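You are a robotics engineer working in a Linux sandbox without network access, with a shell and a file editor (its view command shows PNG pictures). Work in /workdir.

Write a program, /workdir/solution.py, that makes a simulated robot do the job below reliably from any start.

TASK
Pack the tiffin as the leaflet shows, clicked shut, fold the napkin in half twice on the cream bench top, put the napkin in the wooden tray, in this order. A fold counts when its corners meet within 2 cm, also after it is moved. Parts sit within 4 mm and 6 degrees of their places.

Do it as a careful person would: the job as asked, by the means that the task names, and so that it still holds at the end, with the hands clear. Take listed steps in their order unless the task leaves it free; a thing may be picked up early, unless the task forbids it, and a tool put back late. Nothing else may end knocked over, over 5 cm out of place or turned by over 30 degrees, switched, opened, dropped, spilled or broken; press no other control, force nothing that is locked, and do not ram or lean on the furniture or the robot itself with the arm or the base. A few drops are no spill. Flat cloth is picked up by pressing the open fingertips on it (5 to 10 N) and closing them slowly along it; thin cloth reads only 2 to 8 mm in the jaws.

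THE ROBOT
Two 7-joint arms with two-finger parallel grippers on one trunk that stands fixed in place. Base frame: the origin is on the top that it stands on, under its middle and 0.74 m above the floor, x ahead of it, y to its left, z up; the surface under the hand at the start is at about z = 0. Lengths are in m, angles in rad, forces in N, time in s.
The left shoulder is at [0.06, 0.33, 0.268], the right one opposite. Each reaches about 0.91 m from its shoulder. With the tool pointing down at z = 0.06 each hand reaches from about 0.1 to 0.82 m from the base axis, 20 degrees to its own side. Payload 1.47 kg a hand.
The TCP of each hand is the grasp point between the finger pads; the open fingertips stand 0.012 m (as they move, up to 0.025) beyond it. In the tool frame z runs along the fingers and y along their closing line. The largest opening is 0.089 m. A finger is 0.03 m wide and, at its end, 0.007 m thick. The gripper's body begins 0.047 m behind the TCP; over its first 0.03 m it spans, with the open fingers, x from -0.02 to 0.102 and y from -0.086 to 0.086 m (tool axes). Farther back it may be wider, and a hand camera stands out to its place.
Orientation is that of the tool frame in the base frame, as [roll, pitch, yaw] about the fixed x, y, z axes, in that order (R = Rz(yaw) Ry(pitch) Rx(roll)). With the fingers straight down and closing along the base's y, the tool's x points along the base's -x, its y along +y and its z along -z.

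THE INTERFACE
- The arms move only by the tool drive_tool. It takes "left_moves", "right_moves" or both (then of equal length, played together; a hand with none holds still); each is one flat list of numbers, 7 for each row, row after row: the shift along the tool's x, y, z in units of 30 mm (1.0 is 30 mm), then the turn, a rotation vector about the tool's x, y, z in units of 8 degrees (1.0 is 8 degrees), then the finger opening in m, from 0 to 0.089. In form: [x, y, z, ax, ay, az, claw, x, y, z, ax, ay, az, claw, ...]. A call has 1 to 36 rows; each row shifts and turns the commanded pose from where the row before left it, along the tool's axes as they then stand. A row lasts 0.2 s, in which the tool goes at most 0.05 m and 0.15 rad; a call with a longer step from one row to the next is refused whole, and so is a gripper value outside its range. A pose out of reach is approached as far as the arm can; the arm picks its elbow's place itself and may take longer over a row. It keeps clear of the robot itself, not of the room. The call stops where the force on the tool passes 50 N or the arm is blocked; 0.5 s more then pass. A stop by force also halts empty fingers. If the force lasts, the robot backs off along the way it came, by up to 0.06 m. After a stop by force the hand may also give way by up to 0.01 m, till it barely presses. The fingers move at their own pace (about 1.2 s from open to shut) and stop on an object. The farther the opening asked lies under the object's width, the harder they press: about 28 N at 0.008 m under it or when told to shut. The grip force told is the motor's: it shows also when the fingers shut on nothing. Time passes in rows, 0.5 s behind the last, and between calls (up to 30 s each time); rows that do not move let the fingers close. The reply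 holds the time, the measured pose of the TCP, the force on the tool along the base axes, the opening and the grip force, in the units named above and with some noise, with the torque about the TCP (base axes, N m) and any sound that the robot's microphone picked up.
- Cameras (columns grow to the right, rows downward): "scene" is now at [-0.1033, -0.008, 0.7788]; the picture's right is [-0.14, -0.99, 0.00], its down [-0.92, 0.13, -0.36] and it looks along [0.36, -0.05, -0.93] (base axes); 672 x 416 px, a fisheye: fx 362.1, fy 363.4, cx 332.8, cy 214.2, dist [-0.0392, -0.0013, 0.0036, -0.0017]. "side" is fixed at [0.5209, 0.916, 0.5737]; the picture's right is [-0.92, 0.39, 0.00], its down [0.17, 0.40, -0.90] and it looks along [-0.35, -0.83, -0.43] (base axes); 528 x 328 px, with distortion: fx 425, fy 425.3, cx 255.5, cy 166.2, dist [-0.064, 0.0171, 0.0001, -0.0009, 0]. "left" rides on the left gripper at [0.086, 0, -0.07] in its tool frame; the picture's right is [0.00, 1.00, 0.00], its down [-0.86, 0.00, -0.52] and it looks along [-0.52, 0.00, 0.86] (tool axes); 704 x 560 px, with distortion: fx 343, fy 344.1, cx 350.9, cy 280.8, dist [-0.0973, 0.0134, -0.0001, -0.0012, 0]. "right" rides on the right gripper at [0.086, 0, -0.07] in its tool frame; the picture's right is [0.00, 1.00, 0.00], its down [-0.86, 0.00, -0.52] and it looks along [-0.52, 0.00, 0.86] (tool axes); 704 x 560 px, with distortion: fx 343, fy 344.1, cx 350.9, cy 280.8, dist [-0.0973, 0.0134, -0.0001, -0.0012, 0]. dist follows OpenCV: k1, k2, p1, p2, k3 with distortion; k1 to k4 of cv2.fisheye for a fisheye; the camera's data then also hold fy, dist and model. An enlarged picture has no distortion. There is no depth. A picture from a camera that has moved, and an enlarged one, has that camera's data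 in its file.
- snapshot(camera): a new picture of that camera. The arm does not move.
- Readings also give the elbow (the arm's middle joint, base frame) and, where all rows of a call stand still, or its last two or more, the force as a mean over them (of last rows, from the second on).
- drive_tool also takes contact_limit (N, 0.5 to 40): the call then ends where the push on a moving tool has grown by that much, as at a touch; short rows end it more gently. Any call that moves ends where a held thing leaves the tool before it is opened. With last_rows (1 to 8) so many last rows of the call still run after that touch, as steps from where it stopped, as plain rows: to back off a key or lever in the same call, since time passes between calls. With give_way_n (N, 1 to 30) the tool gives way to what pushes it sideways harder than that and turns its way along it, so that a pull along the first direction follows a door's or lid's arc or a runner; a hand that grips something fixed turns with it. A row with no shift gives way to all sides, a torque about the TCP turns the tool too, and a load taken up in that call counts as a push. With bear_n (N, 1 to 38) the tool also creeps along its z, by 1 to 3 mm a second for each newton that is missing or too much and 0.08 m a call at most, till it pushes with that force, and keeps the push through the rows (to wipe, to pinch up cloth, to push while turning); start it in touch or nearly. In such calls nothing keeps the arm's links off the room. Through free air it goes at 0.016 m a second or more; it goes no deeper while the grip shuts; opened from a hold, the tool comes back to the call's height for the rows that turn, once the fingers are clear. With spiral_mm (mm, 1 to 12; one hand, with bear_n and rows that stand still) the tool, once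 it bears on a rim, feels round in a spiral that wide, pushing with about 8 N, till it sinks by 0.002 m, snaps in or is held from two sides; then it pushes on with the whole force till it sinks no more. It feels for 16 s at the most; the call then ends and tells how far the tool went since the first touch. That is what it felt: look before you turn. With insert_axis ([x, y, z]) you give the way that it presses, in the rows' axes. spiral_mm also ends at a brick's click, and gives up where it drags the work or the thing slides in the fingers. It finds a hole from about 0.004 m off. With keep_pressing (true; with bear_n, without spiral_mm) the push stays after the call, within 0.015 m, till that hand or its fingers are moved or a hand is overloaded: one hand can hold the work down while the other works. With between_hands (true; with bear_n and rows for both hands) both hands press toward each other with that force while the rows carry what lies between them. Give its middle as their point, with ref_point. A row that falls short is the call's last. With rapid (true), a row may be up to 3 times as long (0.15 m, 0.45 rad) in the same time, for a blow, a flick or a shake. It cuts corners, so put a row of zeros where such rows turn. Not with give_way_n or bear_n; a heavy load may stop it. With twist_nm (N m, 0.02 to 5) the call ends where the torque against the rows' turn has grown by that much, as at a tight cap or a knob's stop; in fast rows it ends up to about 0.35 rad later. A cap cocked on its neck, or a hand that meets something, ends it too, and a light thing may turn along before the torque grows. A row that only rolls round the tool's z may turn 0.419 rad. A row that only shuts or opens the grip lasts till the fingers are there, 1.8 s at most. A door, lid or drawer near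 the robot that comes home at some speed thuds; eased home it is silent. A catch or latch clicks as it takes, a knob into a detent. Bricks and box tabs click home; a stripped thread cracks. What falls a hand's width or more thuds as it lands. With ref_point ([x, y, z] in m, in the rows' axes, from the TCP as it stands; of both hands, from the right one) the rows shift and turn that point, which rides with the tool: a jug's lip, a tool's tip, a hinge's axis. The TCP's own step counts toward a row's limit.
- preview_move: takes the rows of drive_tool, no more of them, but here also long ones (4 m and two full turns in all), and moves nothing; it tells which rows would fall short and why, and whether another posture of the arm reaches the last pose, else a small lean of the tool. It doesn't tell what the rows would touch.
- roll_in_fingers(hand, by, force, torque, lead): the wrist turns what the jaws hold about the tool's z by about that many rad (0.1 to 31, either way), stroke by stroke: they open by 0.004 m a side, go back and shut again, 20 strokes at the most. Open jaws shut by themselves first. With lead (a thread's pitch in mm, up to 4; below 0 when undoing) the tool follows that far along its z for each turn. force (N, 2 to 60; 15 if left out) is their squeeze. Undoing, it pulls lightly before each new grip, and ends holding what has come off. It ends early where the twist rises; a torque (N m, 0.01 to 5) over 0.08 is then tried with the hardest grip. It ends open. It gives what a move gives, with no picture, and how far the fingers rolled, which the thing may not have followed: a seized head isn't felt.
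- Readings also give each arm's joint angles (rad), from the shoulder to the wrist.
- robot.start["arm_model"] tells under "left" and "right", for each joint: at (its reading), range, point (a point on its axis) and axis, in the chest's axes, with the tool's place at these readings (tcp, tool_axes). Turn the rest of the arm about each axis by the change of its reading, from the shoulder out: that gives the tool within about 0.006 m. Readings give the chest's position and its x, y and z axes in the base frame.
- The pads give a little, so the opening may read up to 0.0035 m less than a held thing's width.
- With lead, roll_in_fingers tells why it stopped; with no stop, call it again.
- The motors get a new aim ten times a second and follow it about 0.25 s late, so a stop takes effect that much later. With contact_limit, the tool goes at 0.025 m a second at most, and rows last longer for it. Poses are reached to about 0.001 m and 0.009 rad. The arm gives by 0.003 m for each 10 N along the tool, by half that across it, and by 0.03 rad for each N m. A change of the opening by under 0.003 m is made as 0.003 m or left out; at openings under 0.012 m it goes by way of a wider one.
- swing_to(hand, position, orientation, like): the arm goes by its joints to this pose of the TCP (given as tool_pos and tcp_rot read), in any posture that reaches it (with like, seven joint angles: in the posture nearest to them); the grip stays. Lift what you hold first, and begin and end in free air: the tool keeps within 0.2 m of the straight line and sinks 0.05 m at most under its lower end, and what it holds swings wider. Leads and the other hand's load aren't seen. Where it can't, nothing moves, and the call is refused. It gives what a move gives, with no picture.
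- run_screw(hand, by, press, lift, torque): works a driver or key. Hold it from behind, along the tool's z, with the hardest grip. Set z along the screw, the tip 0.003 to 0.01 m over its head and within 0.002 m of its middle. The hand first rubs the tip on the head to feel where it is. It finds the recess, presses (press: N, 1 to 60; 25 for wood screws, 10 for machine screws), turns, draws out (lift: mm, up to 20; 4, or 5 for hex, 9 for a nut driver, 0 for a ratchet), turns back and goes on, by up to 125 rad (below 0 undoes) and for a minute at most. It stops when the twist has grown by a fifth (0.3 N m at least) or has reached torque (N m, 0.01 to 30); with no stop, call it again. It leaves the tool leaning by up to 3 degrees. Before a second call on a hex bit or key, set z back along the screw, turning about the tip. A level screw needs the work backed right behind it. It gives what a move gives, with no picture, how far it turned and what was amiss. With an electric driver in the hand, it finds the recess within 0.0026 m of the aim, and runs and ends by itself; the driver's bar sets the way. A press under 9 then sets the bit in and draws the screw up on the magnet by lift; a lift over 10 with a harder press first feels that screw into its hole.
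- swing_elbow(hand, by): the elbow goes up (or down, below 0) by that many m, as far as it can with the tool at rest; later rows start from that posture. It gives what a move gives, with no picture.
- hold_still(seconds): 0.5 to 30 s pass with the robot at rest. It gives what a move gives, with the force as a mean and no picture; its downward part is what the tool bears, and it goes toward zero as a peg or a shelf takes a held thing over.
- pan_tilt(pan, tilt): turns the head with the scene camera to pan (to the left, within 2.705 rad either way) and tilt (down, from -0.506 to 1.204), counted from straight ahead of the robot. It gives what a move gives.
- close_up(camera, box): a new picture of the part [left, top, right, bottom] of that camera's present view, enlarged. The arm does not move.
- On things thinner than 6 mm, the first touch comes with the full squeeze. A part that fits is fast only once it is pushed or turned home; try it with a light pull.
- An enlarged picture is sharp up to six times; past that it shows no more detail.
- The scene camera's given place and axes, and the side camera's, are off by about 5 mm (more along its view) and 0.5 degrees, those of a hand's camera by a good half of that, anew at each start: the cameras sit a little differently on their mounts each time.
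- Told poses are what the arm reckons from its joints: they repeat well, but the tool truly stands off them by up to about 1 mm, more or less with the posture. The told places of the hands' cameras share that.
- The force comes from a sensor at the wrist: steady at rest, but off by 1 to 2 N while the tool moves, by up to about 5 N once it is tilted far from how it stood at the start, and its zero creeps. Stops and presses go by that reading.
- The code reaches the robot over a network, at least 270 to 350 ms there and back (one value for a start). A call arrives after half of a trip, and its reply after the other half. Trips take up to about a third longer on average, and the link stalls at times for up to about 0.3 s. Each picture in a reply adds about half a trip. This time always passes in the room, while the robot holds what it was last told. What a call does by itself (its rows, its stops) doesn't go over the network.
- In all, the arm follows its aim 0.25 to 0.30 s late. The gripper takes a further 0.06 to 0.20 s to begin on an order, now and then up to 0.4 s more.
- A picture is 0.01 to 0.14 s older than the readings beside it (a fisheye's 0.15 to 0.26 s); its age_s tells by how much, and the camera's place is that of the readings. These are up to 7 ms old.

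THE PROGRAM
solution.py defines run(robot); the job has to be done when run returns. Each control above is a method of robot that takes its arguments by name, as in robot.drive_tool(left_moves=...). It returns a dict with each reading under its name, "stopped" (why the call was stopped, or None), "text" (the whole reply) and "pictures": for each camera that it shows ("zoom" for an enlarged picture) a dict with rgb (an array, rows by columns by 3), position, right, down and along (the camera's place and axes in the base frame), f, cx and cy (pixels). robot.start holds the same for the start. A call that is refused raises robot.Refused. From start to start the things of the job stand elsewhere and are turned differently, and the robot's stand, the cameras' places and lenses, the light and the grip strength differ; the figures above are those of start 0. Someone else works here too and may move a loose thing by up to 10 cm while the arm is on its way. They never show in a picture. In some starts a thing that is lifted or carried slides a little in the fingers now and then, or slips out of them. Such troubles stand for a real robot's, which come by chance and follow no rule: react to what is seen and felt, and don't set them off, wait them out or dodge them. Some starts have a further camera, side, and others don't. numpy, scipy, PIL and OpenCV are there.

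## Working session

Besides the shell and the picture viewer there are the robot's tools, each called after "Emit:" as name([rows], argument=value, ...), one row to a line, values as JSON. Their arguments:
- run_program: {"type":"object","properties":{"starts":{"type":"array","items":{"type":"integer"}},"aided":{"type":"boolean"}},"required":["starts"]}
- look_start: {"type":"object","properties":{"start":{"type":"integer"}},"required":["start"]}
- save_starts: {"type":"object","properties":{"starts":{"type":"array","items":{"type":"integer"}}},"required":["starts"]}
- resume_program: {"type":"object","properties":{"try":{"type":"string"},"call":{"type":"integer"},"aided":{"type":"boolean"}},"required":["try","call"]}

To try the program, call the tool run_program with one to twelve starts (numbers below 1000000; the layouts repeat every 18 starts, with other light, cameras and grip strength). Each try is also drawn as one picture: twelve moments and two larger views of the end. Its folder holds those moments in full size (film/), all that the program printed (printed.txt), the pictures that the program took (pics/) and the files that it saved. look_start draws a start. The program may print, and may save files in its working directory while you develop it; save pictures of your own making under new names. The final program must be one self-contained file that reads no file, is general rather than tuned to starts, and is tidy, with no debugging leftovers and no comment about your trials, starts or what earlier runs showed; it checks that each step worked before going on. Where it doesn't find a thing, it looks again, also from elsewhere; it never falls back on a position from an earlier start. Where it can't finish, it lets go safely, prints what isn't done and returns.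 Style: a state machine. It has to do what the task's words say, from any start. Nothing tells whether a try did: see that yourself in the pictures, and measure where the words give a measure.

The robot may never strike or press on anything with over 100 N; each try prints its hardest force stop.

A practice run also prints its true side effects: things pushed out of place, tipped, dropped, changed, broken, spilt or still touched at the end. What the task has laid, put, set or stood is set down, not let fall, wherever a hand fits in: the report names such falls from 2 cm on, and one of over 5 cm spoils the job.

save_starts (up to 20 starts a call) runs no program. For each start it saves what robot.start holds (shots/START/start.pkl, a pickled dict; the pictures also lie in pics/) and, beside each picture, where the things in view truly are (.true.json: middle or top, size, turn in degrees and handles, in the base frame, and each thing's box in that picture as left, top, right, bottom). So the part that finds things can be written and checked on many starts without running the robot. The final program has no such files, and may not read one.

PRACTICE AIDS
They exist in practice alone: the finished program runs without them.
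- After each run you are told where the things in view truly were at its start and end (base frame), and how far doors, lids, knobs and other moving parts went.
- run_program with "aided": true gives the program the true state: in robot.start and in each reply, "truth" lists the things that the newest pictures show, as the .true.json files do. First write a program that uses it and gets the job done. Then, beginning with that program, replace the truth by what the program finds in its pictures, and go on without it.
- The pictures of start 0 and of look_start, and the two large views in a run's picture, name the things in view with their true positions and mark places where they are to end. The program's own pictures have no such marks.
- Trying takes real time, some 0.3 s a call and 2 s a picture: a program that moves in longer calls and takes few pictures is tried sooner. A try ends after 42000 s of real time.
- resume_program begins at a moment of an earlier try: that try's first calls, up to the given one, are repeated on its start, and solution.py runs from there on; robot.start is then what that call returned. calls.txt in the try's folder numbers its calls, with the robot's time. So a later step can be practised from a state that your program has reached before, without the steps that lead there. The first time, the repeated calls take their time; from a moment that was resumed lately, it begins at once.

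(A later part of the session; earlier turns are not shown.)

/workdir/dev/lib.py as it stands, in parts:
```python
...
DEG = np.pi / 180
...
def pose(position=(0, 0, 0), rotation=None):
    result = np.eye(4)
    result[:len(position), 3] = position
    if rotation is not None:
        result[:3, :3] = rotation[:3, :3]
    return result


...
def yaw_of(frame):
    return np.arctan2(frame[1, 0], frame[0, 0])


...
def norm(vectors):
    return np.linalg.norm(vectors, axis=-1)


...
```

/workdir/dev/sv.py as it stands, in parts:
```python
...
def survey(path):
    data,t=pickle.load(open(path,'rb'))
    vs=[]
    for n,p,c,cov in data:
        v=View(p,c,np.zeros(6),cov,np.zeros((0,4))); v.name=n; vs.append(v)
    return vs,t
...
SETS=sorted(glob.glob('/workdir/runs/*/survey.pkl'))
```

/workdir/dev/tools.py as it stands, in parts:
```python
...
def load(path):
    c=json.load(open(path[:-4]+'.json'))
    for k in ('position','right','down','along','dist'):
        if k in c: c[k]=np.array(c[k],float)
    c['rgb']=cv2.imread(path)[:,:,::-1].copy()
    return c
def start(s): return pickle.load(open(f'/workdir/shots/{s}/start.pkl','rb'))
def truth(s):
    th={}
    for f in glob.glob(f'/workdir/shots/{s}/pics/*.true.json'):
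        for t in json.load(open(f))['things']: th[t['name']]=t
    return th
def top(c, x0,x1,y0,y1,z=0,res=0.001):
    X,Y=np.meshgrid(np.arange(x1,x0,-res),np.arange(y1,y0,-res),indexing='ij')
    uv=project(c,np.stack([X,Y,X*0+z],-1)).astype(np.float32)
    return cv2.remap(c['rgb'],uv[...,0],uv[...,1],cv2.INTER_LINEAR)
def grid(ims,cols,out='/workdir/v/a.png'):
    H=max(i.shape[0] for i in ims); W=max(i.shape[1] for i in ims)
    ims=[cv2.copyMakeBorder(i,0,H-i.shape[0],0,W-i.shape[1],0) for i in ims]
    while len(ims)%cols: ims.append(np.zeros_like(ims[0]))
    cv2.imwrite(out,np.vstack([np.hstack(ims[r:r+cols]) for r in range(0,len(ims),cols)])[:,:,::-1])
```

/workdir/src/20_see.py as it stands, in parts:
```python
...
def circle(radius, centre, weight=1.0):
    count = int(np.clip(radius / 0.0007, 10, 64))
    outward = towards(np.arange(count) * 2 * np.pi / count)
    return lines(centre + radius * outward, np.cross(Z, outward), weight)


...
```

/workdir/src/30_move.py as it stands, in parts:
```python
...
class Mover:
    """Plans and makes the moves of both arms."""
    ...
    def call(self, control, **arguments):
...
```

```bash
cd /workdir && cat src/30_move.py src/35_eyes.py dev/build.sh
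```

```text
# ------------------------------------------------------------------ moving

OPEN = 0.089
CAMERA = np.array([0.086, 0.0, -0.07])
CAMERA_PITCH = 31 * DEG
MAST = np.array([[0, 0, 0.03, 0.055], [0, 0, 0.08, 0.04], [0.055, 0, 0.085, 0.03]]
                + [[-0.22 * (z - 0.08), 0, z, 0.025] for z in np.arange(0.12, 0.7, 0.04)])
PALM = np.array([[0, y, -0.071, 0.024] for y in (-0.03, 0, 0.03)]
                + [[0, y, -0.1, 0.03] for y in (-0.023, 0.023)]
                + [[0, y, -0.132, 0.036] for y in (-0.015, 0.015)]
                + [[0.088, 0, -0.073, 0.021], [0.058, 0, -0.1, 0.013], [-0.045, 0, -0.1, 0.018],
                   [-0.045, 0, -0.125, 0.018], [0, 0, -0.17, 0.043], [0, 0, -0.21, 0.046], [0, 0, -0.255, 0.05]])


def hand_balls(width):
    """Balls (x, y, z, radius) that fill the hand, in the tool frame."""
    tip, half = finger_length(width), width / 2
    finger = [[x, half + 0.0035, tip - 0.0035, 0.0035] for x in (-0.006, 0.006)]
    finger += [[x, half + 0.005, tip - back, 0.005] for x in (-0.01, 0, 0.01) for back in (0.014, 0.024)]
    finger += [[x, half + 0.007, tip - 0.038, 0.008] for x in (-0.008, 0.008)]
    finger += [[0, half + 0.012, tip - 0.058, 0.015], [0, 0.8 * half + 0.03, tip - 0.07, 0.014],
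               [0, 0.6 * half + 0.046, tip - 0.082, 0.014]]
    return np.vstack([finger, np.array(finger) * [1, -1, 1, 1], PALM])


def moved_balls(frame, balls):
    return np.c_[apply(frame, balls[:, :3]), balls[:, 3]]


def ball_gap(first, second):
    return (norm(first[:, None, :3] - second[:, :3]) - first[:, 3:] - second[:, 3]).min()


class Room:
    """What the arms must keep clear of: the bench, upright tubes, the leaflet and the walls."""

    def __init__(self):
        self.tubes = {}
        self.leaflet = None
        self.front, self.right = 0.64, -0.43

    def gap(self, balls, ignore=()):
        points, radii = balls[:, :3], balls[:, 3]
        gaps = [self.front - points[:, 0], points[:, 1] - self.right,
                np.where(radii < 0.012, 1.0, points[:, 2] - 0.009)]
        tubes = [tube for name, some in self.tubes.items() if name not in ignore for tube in some]
        if tubes:
            x, y, inner, outer, top = np.array(tubes).T[:, :, None]
            away = np.hypot(points[:, 0] - x, points[:, 1] - y)
            aside, above = np.maximum(away - outer, inner - away), points[:, 2] - top
            outside = np.hypot(np.maximum(aside, 0), np.maximum(above, 0))
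            gaps.append((outside + np.minimum(np.maximum(aside, above), 0)).min(0))
        if self.leaflet is not None:
            x, y, z = apply(inverse(self.leaflet), points).T
            before = z * np.sin(LEAFLET_LEAN) - x * np.cos(LEAFLET_LEAN)
            gaps.append(np.max([before, abs(y) - LEAFLET_HALF, z - LEAFLET_TOP], axis=0))
        return (np.min(gaps, axis=0) - radii).min()


class Arm:
    """One arm: its kinematics, its newest readings and the pose that it was last told."""

    def __init__(self, name, start):
        model, chest = start['arm_model'][name], np.array(start['chest position'])
        self.name = name
        self.at, self.limits = np.array(model['at']), np.array(model['range'])
        self.pivots, self.axes = np.array(model['point']) + chest, unit(np.array(model['axis']))
        self.tool = pose(model['tcp'] + chest, Rotation.from_matrix(np.array(model['tool_axes']).T).as_matrix())
        self.shoulder, self.sense = self.pivots[0], np.sign(self.axes[0, 2])
        self.read(start)
        self.aim, self.opening = self.pose, min(self.width, OPEN)
        self.load = np.zeros((0, 4))

    def read(self, reply):
        value = {key[len(self.name) + 1:]: reply[key] for key in reply if key.startswith(self.name + '_')}
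        self.pose = pose(value['tool_pos'], Rotation.from_euler('xyz', value['tcp_rot']).as_matrix())
        self.joints, self.force = np.array(value['joint angles']), np.array(value['force'])
        self.width, self.squeeze = value['grip_width'], value['grasp_force']

    def chain(self, joints):
        """The tool pose, and a point and the direction of each joint's axis."""
        rotation, shift, pivots, axes = np.eye(3), np.zeros(3), [], []
        for pivot, axis, angle in zip(self.pivots, self.axes, joints - self.at):
            pivots.append(rotation @ pivot + shift)
            axes.append(rotation @ axis)
            rotation = rotation @ turn(axis * angle)
            shift = pivots[-1] - rotation @ pivot
        return pose(shift, rotation) @ self.tool, np.array(pivots), np.array(axes)

    def solve(self, goal, seed):
        """Joint angles near the seed that reach the goal, or None."""
        joints = np.array(seed, float)
        for count in range(40):
            tool, pivots, axes = self.chain(joints)
            spin = cv2.Rodrigues(goal[:3, :3] @ tool[:3, :3].T)[0].ravel()
            error = np.r_[goal[:3, 3] - tool[:3, 3], 0.3 * spin]
            jacobian = np.vstack([np.cross(axes, tool[:3, 3] - pivots).T, 0.3 * axes.T])
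            pull = np.zeros(7)
            pull[2] = 0.5 * (seed[2] - joints[2]) * (count < 12)
            step = pull + jacobian.T @ np.linalg.solve(jacobian @ jacobian.T + 1e-4 * np.eye(6),
                                                       error - jacobian @ pull)
            size = abs(step).max()
            if size < 0.004:
                break
            joints = np.clip(joints + step * min(1, 0.5 / size), *(self.limits + [0.1, -0.1]).T)
        return joints if norm(error) < 0.002 else None

    def postures(self, goal):
        """Yields joint angles that reach the goal, the plainest postures first."""
        wrist = apply(goal, -0.2 * Z) - self.shoulder
        near = norm(wrist[:2]) < 0.27
        for swing in (0.0, 0.9, -0.9) if near else (0.0, 0.6, -0.6):
            seed = np.array([self.sense * heading(wrist) - swing, -0.5 * near, swing, 2.0 + 0.6 * near, 0, 1.1, 0])
            side = self.chain(seed)[0][:3, :3].T @ goal[:3, 0]
            seed[6] = np.clip(self.sense * heading(side), -2.8, 2.8)
            joints = self.solve(goal, seed)
            if joints is not None:
                yield joints

    def balls(self, joints, width):
        """Balls for the column, the upper arm, the forearm and the hand with its load."""
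        tool, pivots, axes = self.chain(joints)
        shoulder, bend, elbow, wrist = pivots[1:5]
        forward = axes[4] * np.sign(axes[4] @ (wrist - elbow))
        column = [[*shoulder[:2], z, 0.05] for z in (0.03, 0.08, 0.13, 0.18, 0.23)]
        inward = self.sense * axes[1]
        column += [[*(shoulder + side * inward), 0.052] for side in (0, 0.05, 0.095)]
        upper = [[*(shoulder + share * (bend - shoulder) + side * inward), 0.052]
                 for share, side in ((0.2, 0.095), (0.4, 0.07), (0.5, 0), (0.7, 0), (0.9, 0))]
        upper += [[*(elbow + side * axes[3]), 0.06] for side in (-0.035, 0.035)]
        fore = [[*(wrist - back * forward), 0.05] for back in (0.14, 0.2, 0.26)]
        fore += [[*(wrist - back * forward + side * axes[5]), 0.05] for back in (0, 0.07) for side in (-0.035, 0.035)]
        hand = moved_balls(tool, np.vstack([hand_balls(width), self.load]))
        return np.array(column), np.array(upper), np.array(fore), hand

    def body(self):
        return np.vstack(self.balls(self.joints, self.width))


class Mover:
    """Plans and makes the moves of both arms."""

    def __init__(self, robot):
        self.robot = robot
        self.left, self.right = Arm('left', robot.start), Arm('right', robot.start)
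        self.room = Room()
        self.heard = ''

    def call(self, control, **arguments):
        try:
            reply = getattr(self.robot, control)(**arguments)
        except self.robot.Refused as refusal:
            raise Setback(f'{control} was refused: {refusal}') from None
        for arm in (self.left, self.right):
            if arm.name + '_tool_pos' in reply:
                arm.read(reply)
        self.heard += ' '.join(line for line in reply['text'].splitlines() if line.startswith('heard'))
        return reply

    def other(self, arm):
        return self.right if arm is self.left else self.left

    def gap(self, arm, joints, width, ignore=(), partner=None):
        """The least clearance of the arm in this posture; its hand may come closer than its links."""
        column, upper, fore, hand = arm.balls(joints, width)
        links = np.vstack([upper, fore])
        partner = self.other(arm).body() if partner is None else partner
        return min(self.room.gap(hand, ignore), self.room.gap(links) - 0.01,
                   ball_gap(hand, np.vstack([column, upper, MAST])) - 0.012, ball_gap(links, MAST) - 0.015,
                   ball_gap(fore, column) + 0.01, ball_gap(np.vstack([links, hand]), partner) - 0.03)

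    def posture(self, arm, goals, width, ignore=(), margin=0.002):
        """Joint angles for the first goal from which all the goals can be reached in turn, or None."""
        for first in arm.postures(goals[0]):
            joints = first
            for goal in goals:
                joints = arm.solve(goal, joints)
                if joints is None or self.gap(arm, joints, width, ignore) < margin:
                    break
            else:
                return first
        return None

    def rows(self, rows, **options):
        """Plays rows of (pose, opening) for one arm or both. Tells whether a touch ended them."""
        moves = {}
        for arm, some in rows.items():
            steps = [inverse(a) @ b for a, (b, _) in zip([arm.aim] + [goal for goal, _ in some], some)]
            moves[arm.name + '_moves'] = [[*(step[:3, 3] / 0.03), *(turn_vector(step) / (8 * DEG)), opening]
                                          for step, (_, opening) in zip(steps, some)]
        stopped = None
        for first in range(0, len(next(iter(moves.values()))), 36):
            part = {key: np.ravel(some[first:first + 36]).tolist() for key, some in moves.items()}
            stopped = self.call('drive_tool', **part, **options)['stopped']
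            for arm, some in rows.items():
                arm.aim, arm.opening = some[:first + 36][-1]
            if stopped:
                break
        missed = any(norm(arm.pose[:3, 3] - arm.aim[:3, 3]) > 0.01 for arm in rows)
        if stopped or missed or 'bear_n' in options:
            for arm in rows:
                arm.aim = shifted(arm.pose, -0.0003 * arm.force)
        return self.judge(stopped, missed and 'bear_n' not in options, touch='contact_limit' in options)

    @staticmethod
    def judge(stopped, missed, touch=False):
        if stopped and 'left the tool' in stopped:
            raise Slipped('it slipped out of the fingers')
        if stopped and touch and 'force on the tool changed' in stopped:
            return True
        if stopped or missed:
            raise Setback(f'a move fell short ({stopped or "out of reach"})')
        return False

    def drive(self, ways, step=0.035, **options):
        """Moves one arm or both in straight lines through their goals, side by side."""
        rows = {arm: [(arm.aim, arm.opening)] for arm in ways}
        for goals in zip(*ways.values()):
            starts = [rows[arm][-1][0] for arm in ways]
            count = max(max(norm(b[:3, 3] - a[:3, 3]) / step, norm(turn_vector(inverse(a) @ b)) / 0.12)
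                        for a, b in zip(starts, goals))
            shares = np.linspace(0, 1, int(count) + 2)[1:]
            for arm, start, goal in zip(ways, starts, goals):
                rows[arm] += [(blend(start, goal, share), arm.opening) for share in shares]
        return self.rows({arm: some[1:] for arm, some in rows.items()}, **options)

    def go(self, arm, *goals, **options):
        return self.drive({arm: goals}, **options)

    def lift(self, arm, height, **options):
        return self.go(arm, shifted(arm.aim, height * Z), **options)

    def feel(self, arm, goal, force=4, step=0.002):
        """Creeps to the goal. Tells whether the hand touched something on the way."""
        return self.go(arm, goal, step=step, contact_limit=force)

    def grip(self, arm, opening):
        self.rows({arm: [(arm.aim, opening)] * 2})

    def swing(self, arm, goal, joints):
        angles = Rotation.from_matrix(goal[:3, :3]).as_euler('xyz')
        reply = self.call('swing_to', hand=arm.name, position=goal[:3, 3].tolist(),
                          orientation=angles.tolist(), like=joints.tolist())
        missed = norm(arm.pose[:3, 3] - goal[:3, 3]) > 0.01
        arm.aim = arm.pose if missed or reply['stopped'] else goal
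        self.judge(reply['stopped'], missed)

    def swing_gap(self, arm, first, last, ignore):
        """The least clearance between two postures, and the middle postures at which to split the swing."""
        count = int(abs(last - first).max() / 0.07) + 3
        way = np.linspace(first, last, count)
        partner = self.other(arm).body()
        ends = np.minimum(np.arange(count), np.arange(count)[::-1])
        gap = min(self.gap(arm, joints, arm.opening, ignore, partner) - min(0.003 * end, 0.015)
                  for joints, end in zip(way[1:-1], ends[1:-1]))
        tools = np.array([arm.chain(joints)[0][:3, 3] for joints in way])
        bulge = norm(np.cross(tools - tools[0], unit(tools[-1] - tools[0]))).max()
        sag = min(tools[0, 2], tools[-1, 2]) - tools[:, 2].min()
        pieces = int(max(bulge / 0.12, sag / 0.03)) + 1
        return gap, list(np.linspace(first, last, pieces + 1)[1:-1])

    def travel(self, arm, goal, joints=None, ignore=()):
        """Swings to the goal through free air, over a higher way where the direct one isn't clear."""
        if joints is None:
            joints = self.posture(arm, [goal], arm.opening, ignore)
        if joints is None:
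            raise Setback('a pose is out of reach')
        for rise, drop in sorted(product((0, 0.05, 0.1, 0.16, 0.24), repeat=2), key=sum):
            first = arm.solve(shifted(arm.pose, rise * Z), arm.joints) if rise else arm.joints
            last = arm.solve(shifted(goal, drop * Z), joints) if drop else joints
            if first is None or last is None:
                continue
            gap, between = self.swing_gap(arm, first, last, ignore)
            if gap > 0:
                if rise:
                    self.lift(arm, rise)
                for middle in between:
                    self.swing(arm, arm.chain(middle)[0], middle)
                self.swing(arm, shifted(goal, drop * Z), last)
                if drop:
                    self.go(arm, goal)
                return
        raise Setback('there is no clear way for the arm')


def viewing(point, yaw, distance, lean):
    """The tool pose whose camera stands on the yaw side of the point and looks at it, leaning so far."""
    axes = pointing(yaw, CAMERA_PITCH - lean - 8 * DEG)
    eye = point + distance * (np.sin(lean) * towards(yaw) + np.cos(lean) * Z)
    return pose(eye - axes @ CAMERA, axes)


class Eyes:
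    """Takes pictures, and knows how each camera sits on its mount and tints what it sees."""

    def __init__(self, mover):
        self.mover = mover
        self.mounts = {name: np.zeros(6) for name in ('left', 'right', 'scene')}
        self.whites = {}
        self.plain = {name: self.view(name, mover.robot.start['pictures'][name]) for name in ('left', 'right')}

    def carrier(self, camera):
        return {'left': self.mover.left.pose, 'right': self.mover.right.pose, 'scene': np.eye(4)}[camera]

    def view(self, camera, picture):
        arms = self.mover.left, self.mover.right
        cover = [MAST[:3]] + [arm.body()[:-len(arm.load) or None] for arm in arms]
        load = np.vstack([moved_balls(arm.pose, arm.load) for arm in arms])
        view = View(picture, self.carrier(camera), self.mounts[camera], np.vstack(cover), load)
        view.white = self.whites.get(camera, np.ones(3))
        return view

    def look(self, camera):
        self.plain[camera] = self.view(camera, self.mover.call('snapshot', camera=camera)['pictures'][camera])
        return self.plain[camera]

    def close_up(self, camera, point, radius):
        """An enlarged picture of the ball around this point."""
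        plain = self.plain[camera]
        point = apply(plain.carrier @ inverse(self.carrier(camera)), point)
        size = np.array(plain.rgb.shape[1::-1])
        half = np.clip(radius * plain.scale(point), 45, size.min() / 2 - 1)
        middle = np.clip(plain.project(point), half, size - half)
        box = [int(value) for value in (*(middle - half), *(middle + half))]
        return self.view(camera, self.mover.call('close_up', camera=camera, box=box)['pictures']['zoom'])

#!/bin/bash
cd /workdir; cat src/*.py > dev/lib.py; cat dev/lib.py "$@" > solution.py; python3 -m py_compile solution.py
```

```bash
cd /workdir && cat dev/e_survey.py dev/sv.py dev/t2.py dev/tools.py dev/mont.py dev/last.sh; ls dev runs
```

```text
import pickle
def run(robot):
    m = Mover(robot); e = Eyes(m); L, Rr = m.left, m.right
    data = []; truth = {}
    call = m.call
    def spy(control, **kw):
        r = call(control, **kw)
        for t in r.get('truth', []): truth.setdefault(t['name'], t)
        return r
    m.call = spy
    def keep(name, v): data.append((name, dict(v.picture), v.carrier, v.cover))
    m.room.tubes['all'] = [(0.33, y, -1, 0.3, 0.17) for y in (-0.2, 0.1, 0.4)]
    m.room.right = -0.6
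    def go(arm, T):
        try: m.travel(arm, T)
        except Setback as s: print('FAIL', s)
    go(Rr, pose([0.34, -0.3, 0.38], pointing(0, 15*DEG))); keep('right', e.look('right'))
    for eye, yaw in (((0.33, 0.52, 0.46), 70), ((0.38, 0.3, 0.46), 0), ((0.35, 0.05, 0.46), -75)):
        R = pointing(yaw*DEG, 18*DEG)
        go(L, pose(np.array(eye) - R@CAMERA, R)); keep('left', e.look('left'))
    go(L, pose([0.33, 0.48, 0.38], pointing(30*DEG, 15*DEG)))
    m.call('pan_tilt', pan=0.0, tilt=1.1); keep('scene', e.look('scene'))
    t = truth['tiffin carrier']; C = upright([*t['centre'][:2], 0], t['yaw']*DEG) @ pose([-0.011, 0.022, 0])
    keep('scene', e.close_up('scene', place_of(C), 0.2))
    for yaw in (-110, 30):
        go(L, viewing(place_of(C) + 0.04*Z, yaw*DEG, 0.31, 12*DEG)); keep('left', e.close_up('left', place_of(C) + 0.05*Z, 0.12))
    pickle.dump((data, truth), open('survey.pkl', 'wb'))
    print('done', m.call('hold_still', seconds=0.5)['time_s'])
import sys,time; sys.path.insert(0,'/workdir/dev')
from tools import grid,glob,pickle,start,truth as truth0
from lib import *
np.set_printoptions(precision=4,suppress=True,linewidth=170)
def survey(path):
    data,t=pickle.load(open(path,'rb'))
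    vs=[]
    for n,p,c,cov in data:
        v=View(p,c,np.zeros(6),cov,np.zeros((0,4))); v.name=n; vs.append(v)
    return vs,t
def show(view,sights,scale=1,crop=None):
    im=cv2.resize(view.rgb,None,fx=scale,fy=scale,interpolation=cv2.INTER_CUBIC)
    for s in sights:
        P=s.outline(view)[0]
        for u,v in view.project(P): cv2.circle(im,(int(((u+.5)*scale-.5)*16),int(((v+.5)*scale-.5)*16)),9,(0,255,0),-1,cv2.LINE_AA,4)
    return im
SETS=sorted(glob.glob('/workdir/runs/*/survey.pkl'))
from sv import *
import colorsys
def white(views):
    px=[]
    for v in views:
        im,seen=v.flattened(level_grid((0.1,-0.4),(0.45,0.65),0,0.01)); px.append(im[seen])
    px=np.vstack(px); px=px[px.min(1)>0.65*px.max(1)]; px=px[px.sum(1)>np.median(px.sum(1))]
    w=np.median(px,0); return w
rows={}
for f in SETS:
    vs,t=survey(f); L=vs[1:4]; w=white(L); print(f[14:26],w,white(vs[:1]),white(vs[4:5]),[round(v.grain,3) for v in vs])
    for n,r,h,fill in (('yellow tin',.0435,.04,.022),('green tin',.0435,.04,.026),('red tin',.0435,.04,.004),('steel cover',.043,.007,.009),('salt pot',.018,.036,.024),('pickle pot',.018,.025,.017),('salt lid',.021,.013,.013),('pickle lid',.021,.013,.013)):
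        for v in L:
            c=np.array([*t[n]['centre'][:2],0.009]); s=Sighting(lambda e:can(e,r,np.zeros(3),h),upright(c)); 
            if len(s.outline(v)[0])<20: continue
            sc=s.scan([v],0.006); c=place_of(s.pose)
            d=unit((v.eye-c)*[1,1,0]); lean=norm((v.eye-c)[:2])/(v.eye-c)[2]
            wall=c+r*towards(heading(d)+np.linspace(-.7,.7,7))+0.55*h*Z
            ins=c+fill*Z+np.vstack([k*r*towards(np.arange(8)*np.pi/4) for k in (0.3,0.55)])-d*0.5*(h-fill)*lean
            o=[]
            for P in (wall,ins):
                k=np.median(v.colours(P),0)/w; H,S,V=colorsys.rgb_to_hsv(*k); o+=[(H*360+60)%360-60,S*100,V*100]
            rows.setdefault(n,[]).append([sc*100,lean*100]+o)
for n,r in rows.items():
    r=np.array(r); print(n,len(r)); print('  all',np.percentile(r,[0,10,50,90,100],axis=0).T.round().astype(int)[[0,5,6,7]].tolist()); r=r[r[:,1]>20]; print('  wall',np.percentile(r,[0,10,50,90,100],axis=0).T.round().astype(int)[2:5].tolist())
for nm,key in (('board','yellow chopping board'),('tray','napkin tray')):
  for f in SETS:
    vs,t=survey(f); v=vs[2] if nm=='board' else vs[0]; w=white([v]); c=np.array(t[key].get('centre',t[key].get('top'))); c[2]=0.007
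    k=v.colours(c+np.array([[-0.11,-0.02,0],[0.06,0,0],[-0.05,0,0]] if nm=='board' else [[0,0,0],[0.03,0.02,0],[-0.05,0,0]]))/w; print(nm,[np.round(np.array(colorsys.rgb_to_hsv(*x))*[360,100,100]).astype(int).tolist() for x in k])
import pickle, json, glob, cv2, numpy as np, sys, os
sys.path.insert(0,'/workdir/dev')
from base1 import project
def load(path):
    c=json.load(open(path[:-4]+'.json'))
    for k in ('position','right','down','along','dist'):
        if k in c: c[k]=np.array(c[k],float)
    c['rgb']=cv2.imread(path)[:,:,::-1].copy()
    return c
def start(s): return pickle.load(open(f'/workdir/shots/{s}/start.pkl','rb'))
def truth(s):
    th={}
    for f in glob.glob(f'/workdir/shots/{s}/pics/*.true.json'):
        for t in json.load(open(f))['things']: th[t['name']]=t
    return th
def top(c, x0,x1,y0,y1,z=0,res=0.001):
    X,Y=np.meshgrid(np.arange(x1,x0,-res),np.arange(y1,y0,-res),indexing='ij')
    uv=project(c,np.stack([X,Y,X*0+z],-1)).astype(np.float32)
    return cv2.remap(c['rgb'],uv[...,0],uv[...,1],cv2.INTER_LINEAR)
def grid(ims,cols,out='/workdir/v/a.png'):
    H=max(i.shape[0] for i in ims); W=max(i.shape[1] for i in ims)
    ims=[cv2.copyMakeBorder(i,0,H-i.shape[0],0,W-i.shape[1],0) for i in ims]
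    while len(ims)%cols: ims.append(np.zeros_like(ims[0]))
    cv2.imwrite(out,np.vstack([np.hstack(ims[r:r+cols]) for r in range(0,len(ims),cols)])[:,:,::-1])
import sys,cv2,numpy as np,glob
# usage: mont.py out cols size [rot] files...
out=sys.argv[1]; cols=int(sys.argv[2]); size=int(sys.argv[3]); fs=sys.argv[4:]
rot=False
if fs[0]=='rot': rot=True; fs=fs[1:]
ims=[]
for f in fs:
    i=cv2.imread(f)
    if rot: i=i[::-1,::-1].copy()
    k=size/max(i.shape[:2]); i=cv2.resize(i,None,fx=k,fy=k,interpolation=cv2.INTER_AREA if k<1 else cv2.INTER_CUBIC)
    cv2.putText(i,f.split('/')[-1][:-4],(3,14),0,0.5,(0,255,0),1)
    ims.append(i)
H=max(i.shape[0] for i in ims); W=max(i.shape[1] for i in ims)
ims=[cv2.copyMakeBorder(i,0,H-i.shape[0],0,W-i.shape[1],0) for i in ims]
while len(ims)%cols: ims.append(np.zeros_like(ims[0]))
cv2.imwrite(out,np.vstack([np.hstack(ims[r:r+cols]) for r in range(0,len(ims),cols)]))
#!/bin/bash
# last.sh cols size [filter]: print last run's log and montage of its pics
rm -f /workdir/v/a.png
d=$(ls -d /workdir/runs/* | tail -1); cd $d/pics
python3 /workdir/dev/mont.py /workdir/v/a.png $1 $2 $(ls *.png | grep -v ^000 | grep -E "${3:-.}")
dev:
base0.py
base1.py
build.sh
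e_survey.py
fit0.py
kin.py
last.sh
lib.py
m1.py
m2.py
m3.py
m4.py
mont.py
room.py
sv.py
t1.py
t2.py
tools.py

runs:
002_start0
003_start0
004_start1
005_start1
006_start1
007_start1
008_start1
009_start1
010_start1
011_start1
012_start1
013_start0
014_start0
015_start0
016_start1
016_start12
016_start17
016_start2
016_start24
016_start5
```

View /workdir/start0/pics/000_scene.png

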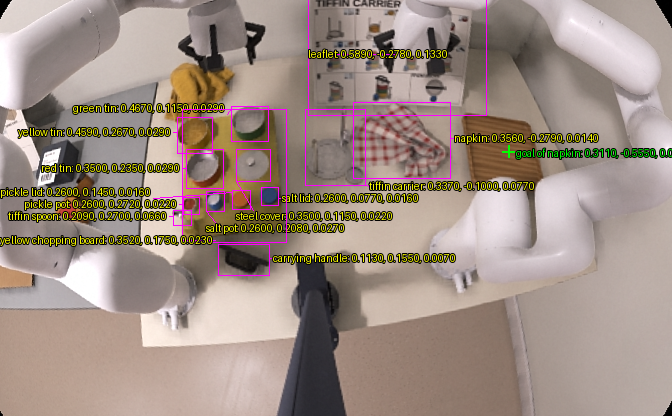

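```bash
cd /workdir && cat > dev/t3.py <<'E'
from sv import *
vs,t=survey(SETS[0]); vs2,t2=survey(SETS[2])
grid([cv2.resize(v.rgb,(528,420)) for v in vs[:5]+vs2[1:2]],3)
for k,v in t.items(): print(k,{a:b for a,b in v.items() if a not in('name','box')})
E
cd dev && python3 t3.py; nproc
```

```text
tiffin carrier {'centre': [0.271, 0.029, 0.077], 'size': [0.138, 0.16, 0.153], 'yaw': -91.0, 'tilt': 0, 'foot_top_z': [0.0, 0.153]}
yellow tin {'centre': [0.462, 0.327, 0.029], 'size': [0.087, 0.087, 0.04], 'yaw': -92.0, 'tilt': 0, 'foot_top_z': [0.009, 0.049]}
green tin {'centre': [0.457, 0.207, 0.029], 'size': [0.087, 0.087, 0.04], 'yaw': -92.0, 'tilt': 0, 'foot_top_z': [0.009, 0.049]}
red tin {'centre': [0.345, 0.332, 0.029], 'size': [0.087, 0.087, 0.04], 'yaw': -92.0, 'tilt': 0, 'foot_top_z': [0.009, 0.049]}
pickle pot {'centre': [0.257, 0.372, 0.022], 'size': [0.036, 0.036, 0.025], 'yaw': -92.0, 'tilt': 0, 'foot_top_z': [0.009, 0.034]}
steel cover {'centre': [0.336, 0.185, 0.022], 'size': [0.086, 0.086, 0.026], 'yaw': 90.0, 'tilt': 0, 'foot_top_z': [0.009, 0.035]}
tiffin spoon {'centre': [0.206, 0.372, 0.066], 'size': [0.027, 0.01, 0.107], 'yaw': -92.0, 'tilt': 2, 'foot_top_z': [0.013, 0.12]}
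salt pot {'centre': [0.254, 0.308, 0.027], 'size': [0.036, 0.036, 0.036], 'yaw': -92.0, 'tilt': 0, 'foot_top_z': [0.009, 0.045]}
pickle lid {'centre': [0.251, 0.245, 0.016], 'size': [0.042, 0.042, 0.013], 'yaw': 88.0, 'tilt': 0, 'foot_top_z': [0.009, 0.022]}
carrying handle {'centre': [0.156, 0.197, 0.014], 'size': [0.122, 0.018, 0.043], 'yaw': 128.0, 'tilt': 93, 'foot_top_z': [-0.002, 0.03]}
salt lid {'centre': [0.249, 0.177, 0.016], 'size': [0.042, 0.042, 0.013], 'yaw': 88.0, 'tilt': 0, 'foot_top_z': [0.009, 0.022]}
napkin {'centre': [0.356, -0.18, 0.014], 'corners': [[0.315, -0.033, 0.001], [0.316, -0.288, 0.006], [0.505, -0.216, 0.003], [0.415, -0.05, 0.004]], 'top_z': 0.049, 'own_corners': [[0.338, -0.231, 0.001], [0.256, -0.178, 0.03], [0.315, -0.033, 0.001], [0.505, -0.216, 0.003]], 'lies_open': 0.41}
cream bench top {'top': [0.332, -0.075, 0.0], 'size': [1.18, 0.78], 'yaw': 90.0}
napkin tray {'top': [0.317, -0.454, 0.005], 'size': [0.216, 0.216], 'yaw': -84.0}
yellow chopping board {'centre': [0.345, 0.272, 0.023], 'size': [0.25, 0.34, 0.045], 'yaw': -92.0, 'tilt': 0, 'foot_top_z': [0.0, 0.045]}
yellow t-shirt {'centre': [0.63, 0.379, 0.032], 'corners': [[0.529, 0.43, 0.004], [0.677, 0.262, 0.008], [0.729, 0.345, 0.002], [0.559, 0.479, 0.004]], 'top_z': 0.111, 'own_corners': [[0.551, 0.375, 0.001], [0.623, 0.383, 0.001], [0.679, 0.281, 0.001], [0.575, 0.456, 0.001]], 'lies_open': 0.21, 'neck': [0.714, 0.356, 0.005]}
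wooden tray {'centre': [0.317, -0.454, 0.011], 'size': [0.226, 0.226, 0.022], 'yaw': -84.0, 'tilt': 0, 'foot_top_z': [0.0, 0.022]}
leaflet {'centre': [0.603, -0.175, 0.133], 'size': [0.42, 0.193, 0.265], 'yaw': -87.0, 'tilt': 0, 'foot_top_z': [0.0, 0.265]}
2
```

View /workdir/v/a.png

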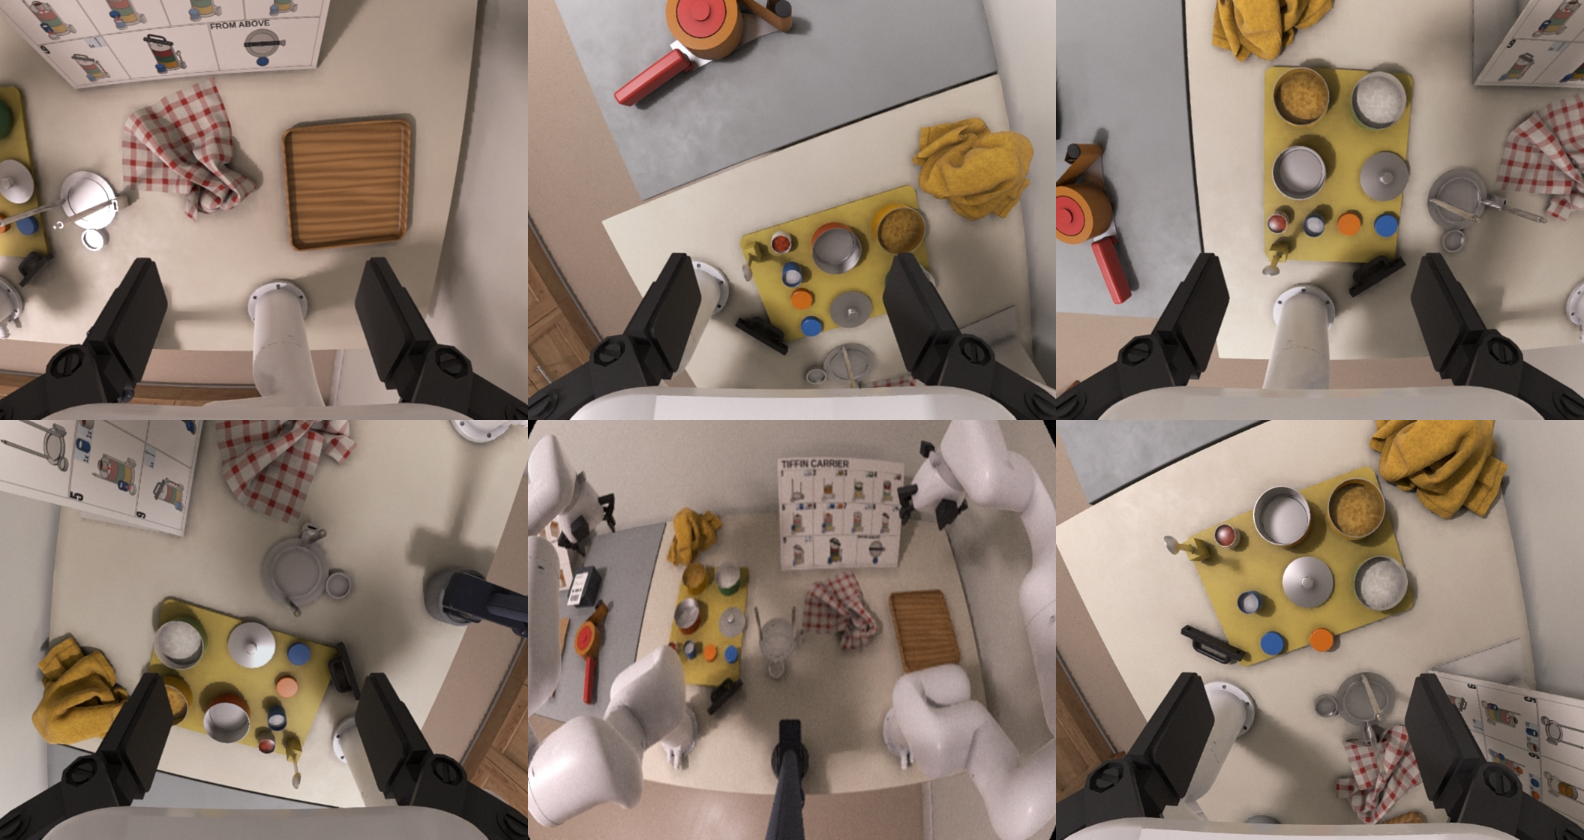

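```bash
cd /workdir && cat > dev/x_common.py <<'E'

import os
np.set_printoptions(precision=3, suppress=True, linewidth=200)
class Spy:
    def __init__(self, m, robot):
        self.t = {t['name']: t for t in robot.start.get('truth', [])}; self.m = m; call = m.call
        def spy(control, **kw):
            r = call(control, **kw)
            for t in r.get('truth', []): self.t[t['name']] = t
            if 'time_s' in r: self.time = r['time_s']
            self.text = r['text']
            return r
        m.call = spy
    def corners(self, cam='scene'):
        self.m.call('snapshot', camera=cam); return np.array(self.t['napkin']['own_corners'])
def spread(c): return norm(c[:, None] - c).max()
def mm(x): return np.round(np.array(x) * 1000).astype(int).tolist()
E
cat > dev/e_carry.py <<'E'
def run(robot):
    print(os.getcwd(), [k for k in robot.start], list(robot.start['pictures']))
    m = Mover(robot); s = Spy(m, robot); A = m.right
    print(m.left.pose[:3, 3], A.pose[:3, 3], yaw_of(A.pose) / DEG, A.width, A.joints)
    print(s.corners(), s.t['napkin'], s.t['napkin tray'])
    m.call('snapshot', camera='right')
E
dev/build.sh dev/x_common.py dev/e_carry.py; tail -12 runs/011_start1/calls.txt | cut -c1-200
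```

```text
53 121.8 s drive_tool
54 122.2 s snapshot
55 126.3 s drive_tool
56 126.8 s snapshot
57 127.2 s close_up
58 127.7 s snapshot
59 130.8 s drive_tool
60 135.0 s drive_tool
61 135.5 s snapshot
62 137.1 s drive_tool
63 138.8 s drive_tool
64 139.1 s snapshot
```

Emit:
resume_program(try="011_start1", call=48, aided=true)

```text
start 1: the program ran to its end; ended at 113 s after 2 calls; force stops 0; side effects: none; picture: runs/017_start1/film.png
truly, at the start (base frame, m): tiffin carrier middle [0.271, 0.029, 0.077], turned -91.0 degrees; yellow tin middle [0.462, 0.327, 0.029], turned -92.0 degrees; green tin middle [0.457, 0.207, 0.029], turned -92.0 degrees; red tin middle [0.345, 0.332, 0.029], turned -92.0 degrees; pickle pot middle [0.257, 0.372, 0.022], turned -92.0 degrees; steel cover middle [0.336, 0.185, 0.022], turned 90.0 degrees; tiffin spoon middle [0.206, 0.372, 0.066], turned -92.0 degrees; salt pot middle [0.254, 0.308, 0.027], turned -92.0 degrees; pickle lid middle [0.251, 0.245, 0.016], turned 88.0 degrees; carrying handle middle [0.156, 0.197, 0.014], turned 128.0 degrees; salt lid middle [0.249, 0.177, 0.016], turned 88.0 degrees; napkin middle [0.356, -0.18, 0.014], its own corners [[0.338, -0.231, 0.001], [0.256, -0.178, 0.03], [0.315, -0.033, 0.001], [0.505, -0.216, 0.003]], 41% lying open; cream bench top top [0.332, -0.075, 0.0], turned 90.0 degrees; napkin tray top [0.317, -0.454, 0.005], turned -84.0 degrees; leaflet middle [0.603, -0.175, 0.133], turned -87.0 degrees; yellow chopping board middle [0.345, 0.272, 0.023], turned -92.0 degrees
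truly, at the end (base frame, m): tiffin carrier middle [0.271, 0.029, 0.077], turned -91.0 degrees; yellow tin middle [0.462, 0.327, 0.029], turned -92.0 degrees; green tin middle [0.457, 0.207, 0.029], turned -92.0 degrees; red tin middle [0.345, 0.332, 0.029], turned -92.0 degrees; pickle pot middle [0.257, 0.372, 0.022], turned -92.0 degrees; steel cover middle [0.336, 0.185, 0.022], turned 90.0 degrees; tiffin spoon middle [0.206, 0.372, 0.066], turned -92.0 degrees; salt pot middle [0.254, 0.308, 0.027], turned -92.0 degrees; pickle lid middle [0.251, 0.245, 0.016], turned 88.0 degrees; carrying handle middle [0.156, 0.197, 0.014], turned 128.0 degrees; salt lid middle [0.249, 0.177, 0.016], turned 88.0 degrees; napkin middle [0.391, -0.205, 0.005], its own corners [[0.465, -0.16, 0.001], [0.487, -0.164, 0.012], [0.493, -0.16, 0.014], [0.449, -0.157, 0.002]], 27% lying open; cream bench top top [0.332, -0.075, 0.0], turned 90.0 degrees; napkin tray top [0.317, -0.454, 0.005], turned -84.0 degrees; leaflet middle [0.603, -0.175, 0.133], turned -87.0 degrees; yellow chopping board middle [0.345, 0.272, 0.023], turned -92.0 degrees
/workdir/runs/017_start1 ['stopped', 'text', 'time_s', 'left_tool_pos', 'left_tcp_rot', 'left_force', 'left_torque', 'left_grip_width', 'left_grasp_force', 'left_joint angles', 'left_elbow', 'right_tool_pos', 'right_tcp_rot', 'right_force', 'right_torque', 'right_grip_width', 'right_grasp_force', 'right_joint angles', 'right_elbow', "right joints allow a turn about the tool's z of", 'chest position', 'chest axes', 'head pan, tilt', 'stops so far', 'truth', 'pictures', 'arm_model'] []
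[0.3   0.3   0.301] [ 0.408 -0.213  0.198] -106.51285411482003 0.0299 [ 0.037 -0.326  0.272  2.449  0.099  1.004  2.101]
[[ 0.465 -0.16   0.001]
 [ 0.487 -0.164  0.012]
 [ 0.493 -0.16   0.014]
 [ 0.449 -0.157  0.002]] {'name': 'napkin', 'centre': [0.391, -0.205, 0.005], 'corners': [[0.298, -0.262, 0.005], [0.446, -0.293, 0.013], [0.493, -0.16, 0.014], [0.339, -0.113, 0.01]], 'top_z': 0.022, 'own_corners': [[0.465, -0.16, 0.001], [0.487, -0.164, 0.012], [0.493, -0.16, 0.014], [0.449, -0.157, 0.002]], 'lies_open': 0.27} {'name': 'napkin tray', 'top': [0.317, -0.454, 0.005], 'size': [0.216, 0.216], 'yaw': -84.0}
```

```bash
cd /workdir && ls runs/017_start1 runs/017_start1/film runs/017_start1/pics; python3 dev/mont.py v/a.png 2 560 runs/017_start1/pics/*right.png $(ls runs/017_start1/film/* | tail -1)
```

```text
runs/017_start1:
calls.txt
film
film.png
pics
printed.txt
solution.py

runs/017_start1/film:
00_110s.png
01_110s.png
02_110s.png
03_112s.png
04_112s.png
05_112s.png
06_112s.png
07_112s.png
08_112s.png
09_113s.png
10_113s.png
11_113s.png

runs/017_start1/pics:
070_scene.json
070_scene.png
071_right.json
071_right.png
```

View /workdir/v/a.png

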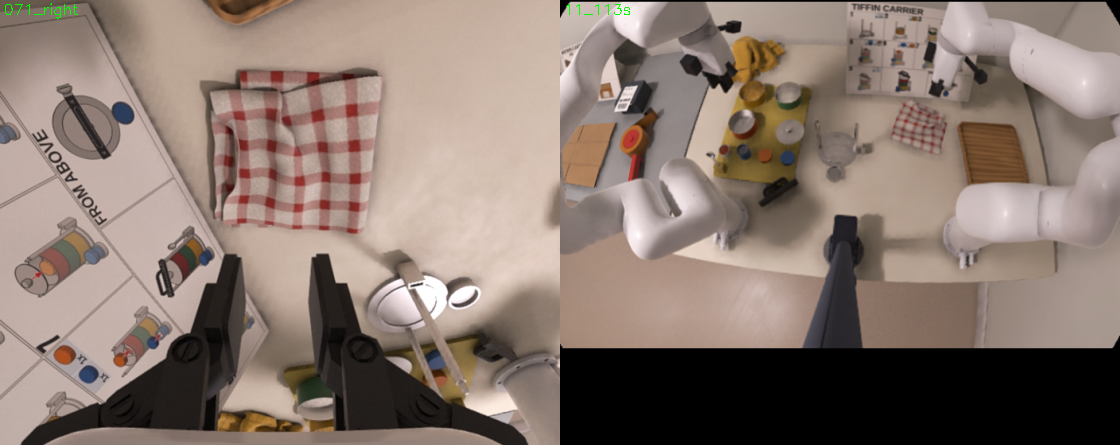

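```bash
cd /workdir
cat > dev/t4.py <<'E'
from tools import *
ims=[]
for s in range(18):
    c=load(f'/workdir/shots/{s}/pics/000_scene.png'); t=truth(s); by=t['cream bench top']['top'][1]
    res=0.0025; x0,x1,y0,y1=0.0,0.6,by-0.55,by+0.25
    im=top(c,x0,x1,y0,y1,0,res).copy()
    f=lambda p:(int((y1-p[1])/res),int((x1-p[0])/res))
    for i,p in enumerate(t['napkin']['own_corners']): cv2.putText(im,str(i),f(p),0,0.4,(0,0,255),1); cv2.circle(im,f(p),2,(0,0,255),-1)
    k=t['tiffin carrier']; a=np.radians(k['yaw']); R=np.array([[np.cos(a),-np.sin(a)],[np.sin(a),np.cos(a)]]); o=np.array(k['centre'][:2])+R@[-0.011,0.022]
    cv2.circle(im,f(o),int(.058/res),(0,200,0),1); cv2.circle(im,f(o+R@[0,-.0785]),int(.023/res),(0,200,0),1); cv2.circle(im,f(o+R@[.0744,0]),4,(0,200,0),1)
    for y in (-0.33,0.33): cv2.circle(im,f((0.06,y)),int(.063/res),(0,0,0),1)
    cv2.putText(im,str(s),(3,14),0,0.5,(255,0,0),2)
    ims.append(im)
grid(ims,5)
E
cd dev; python3 t4.py
```

```text
(no output)
```

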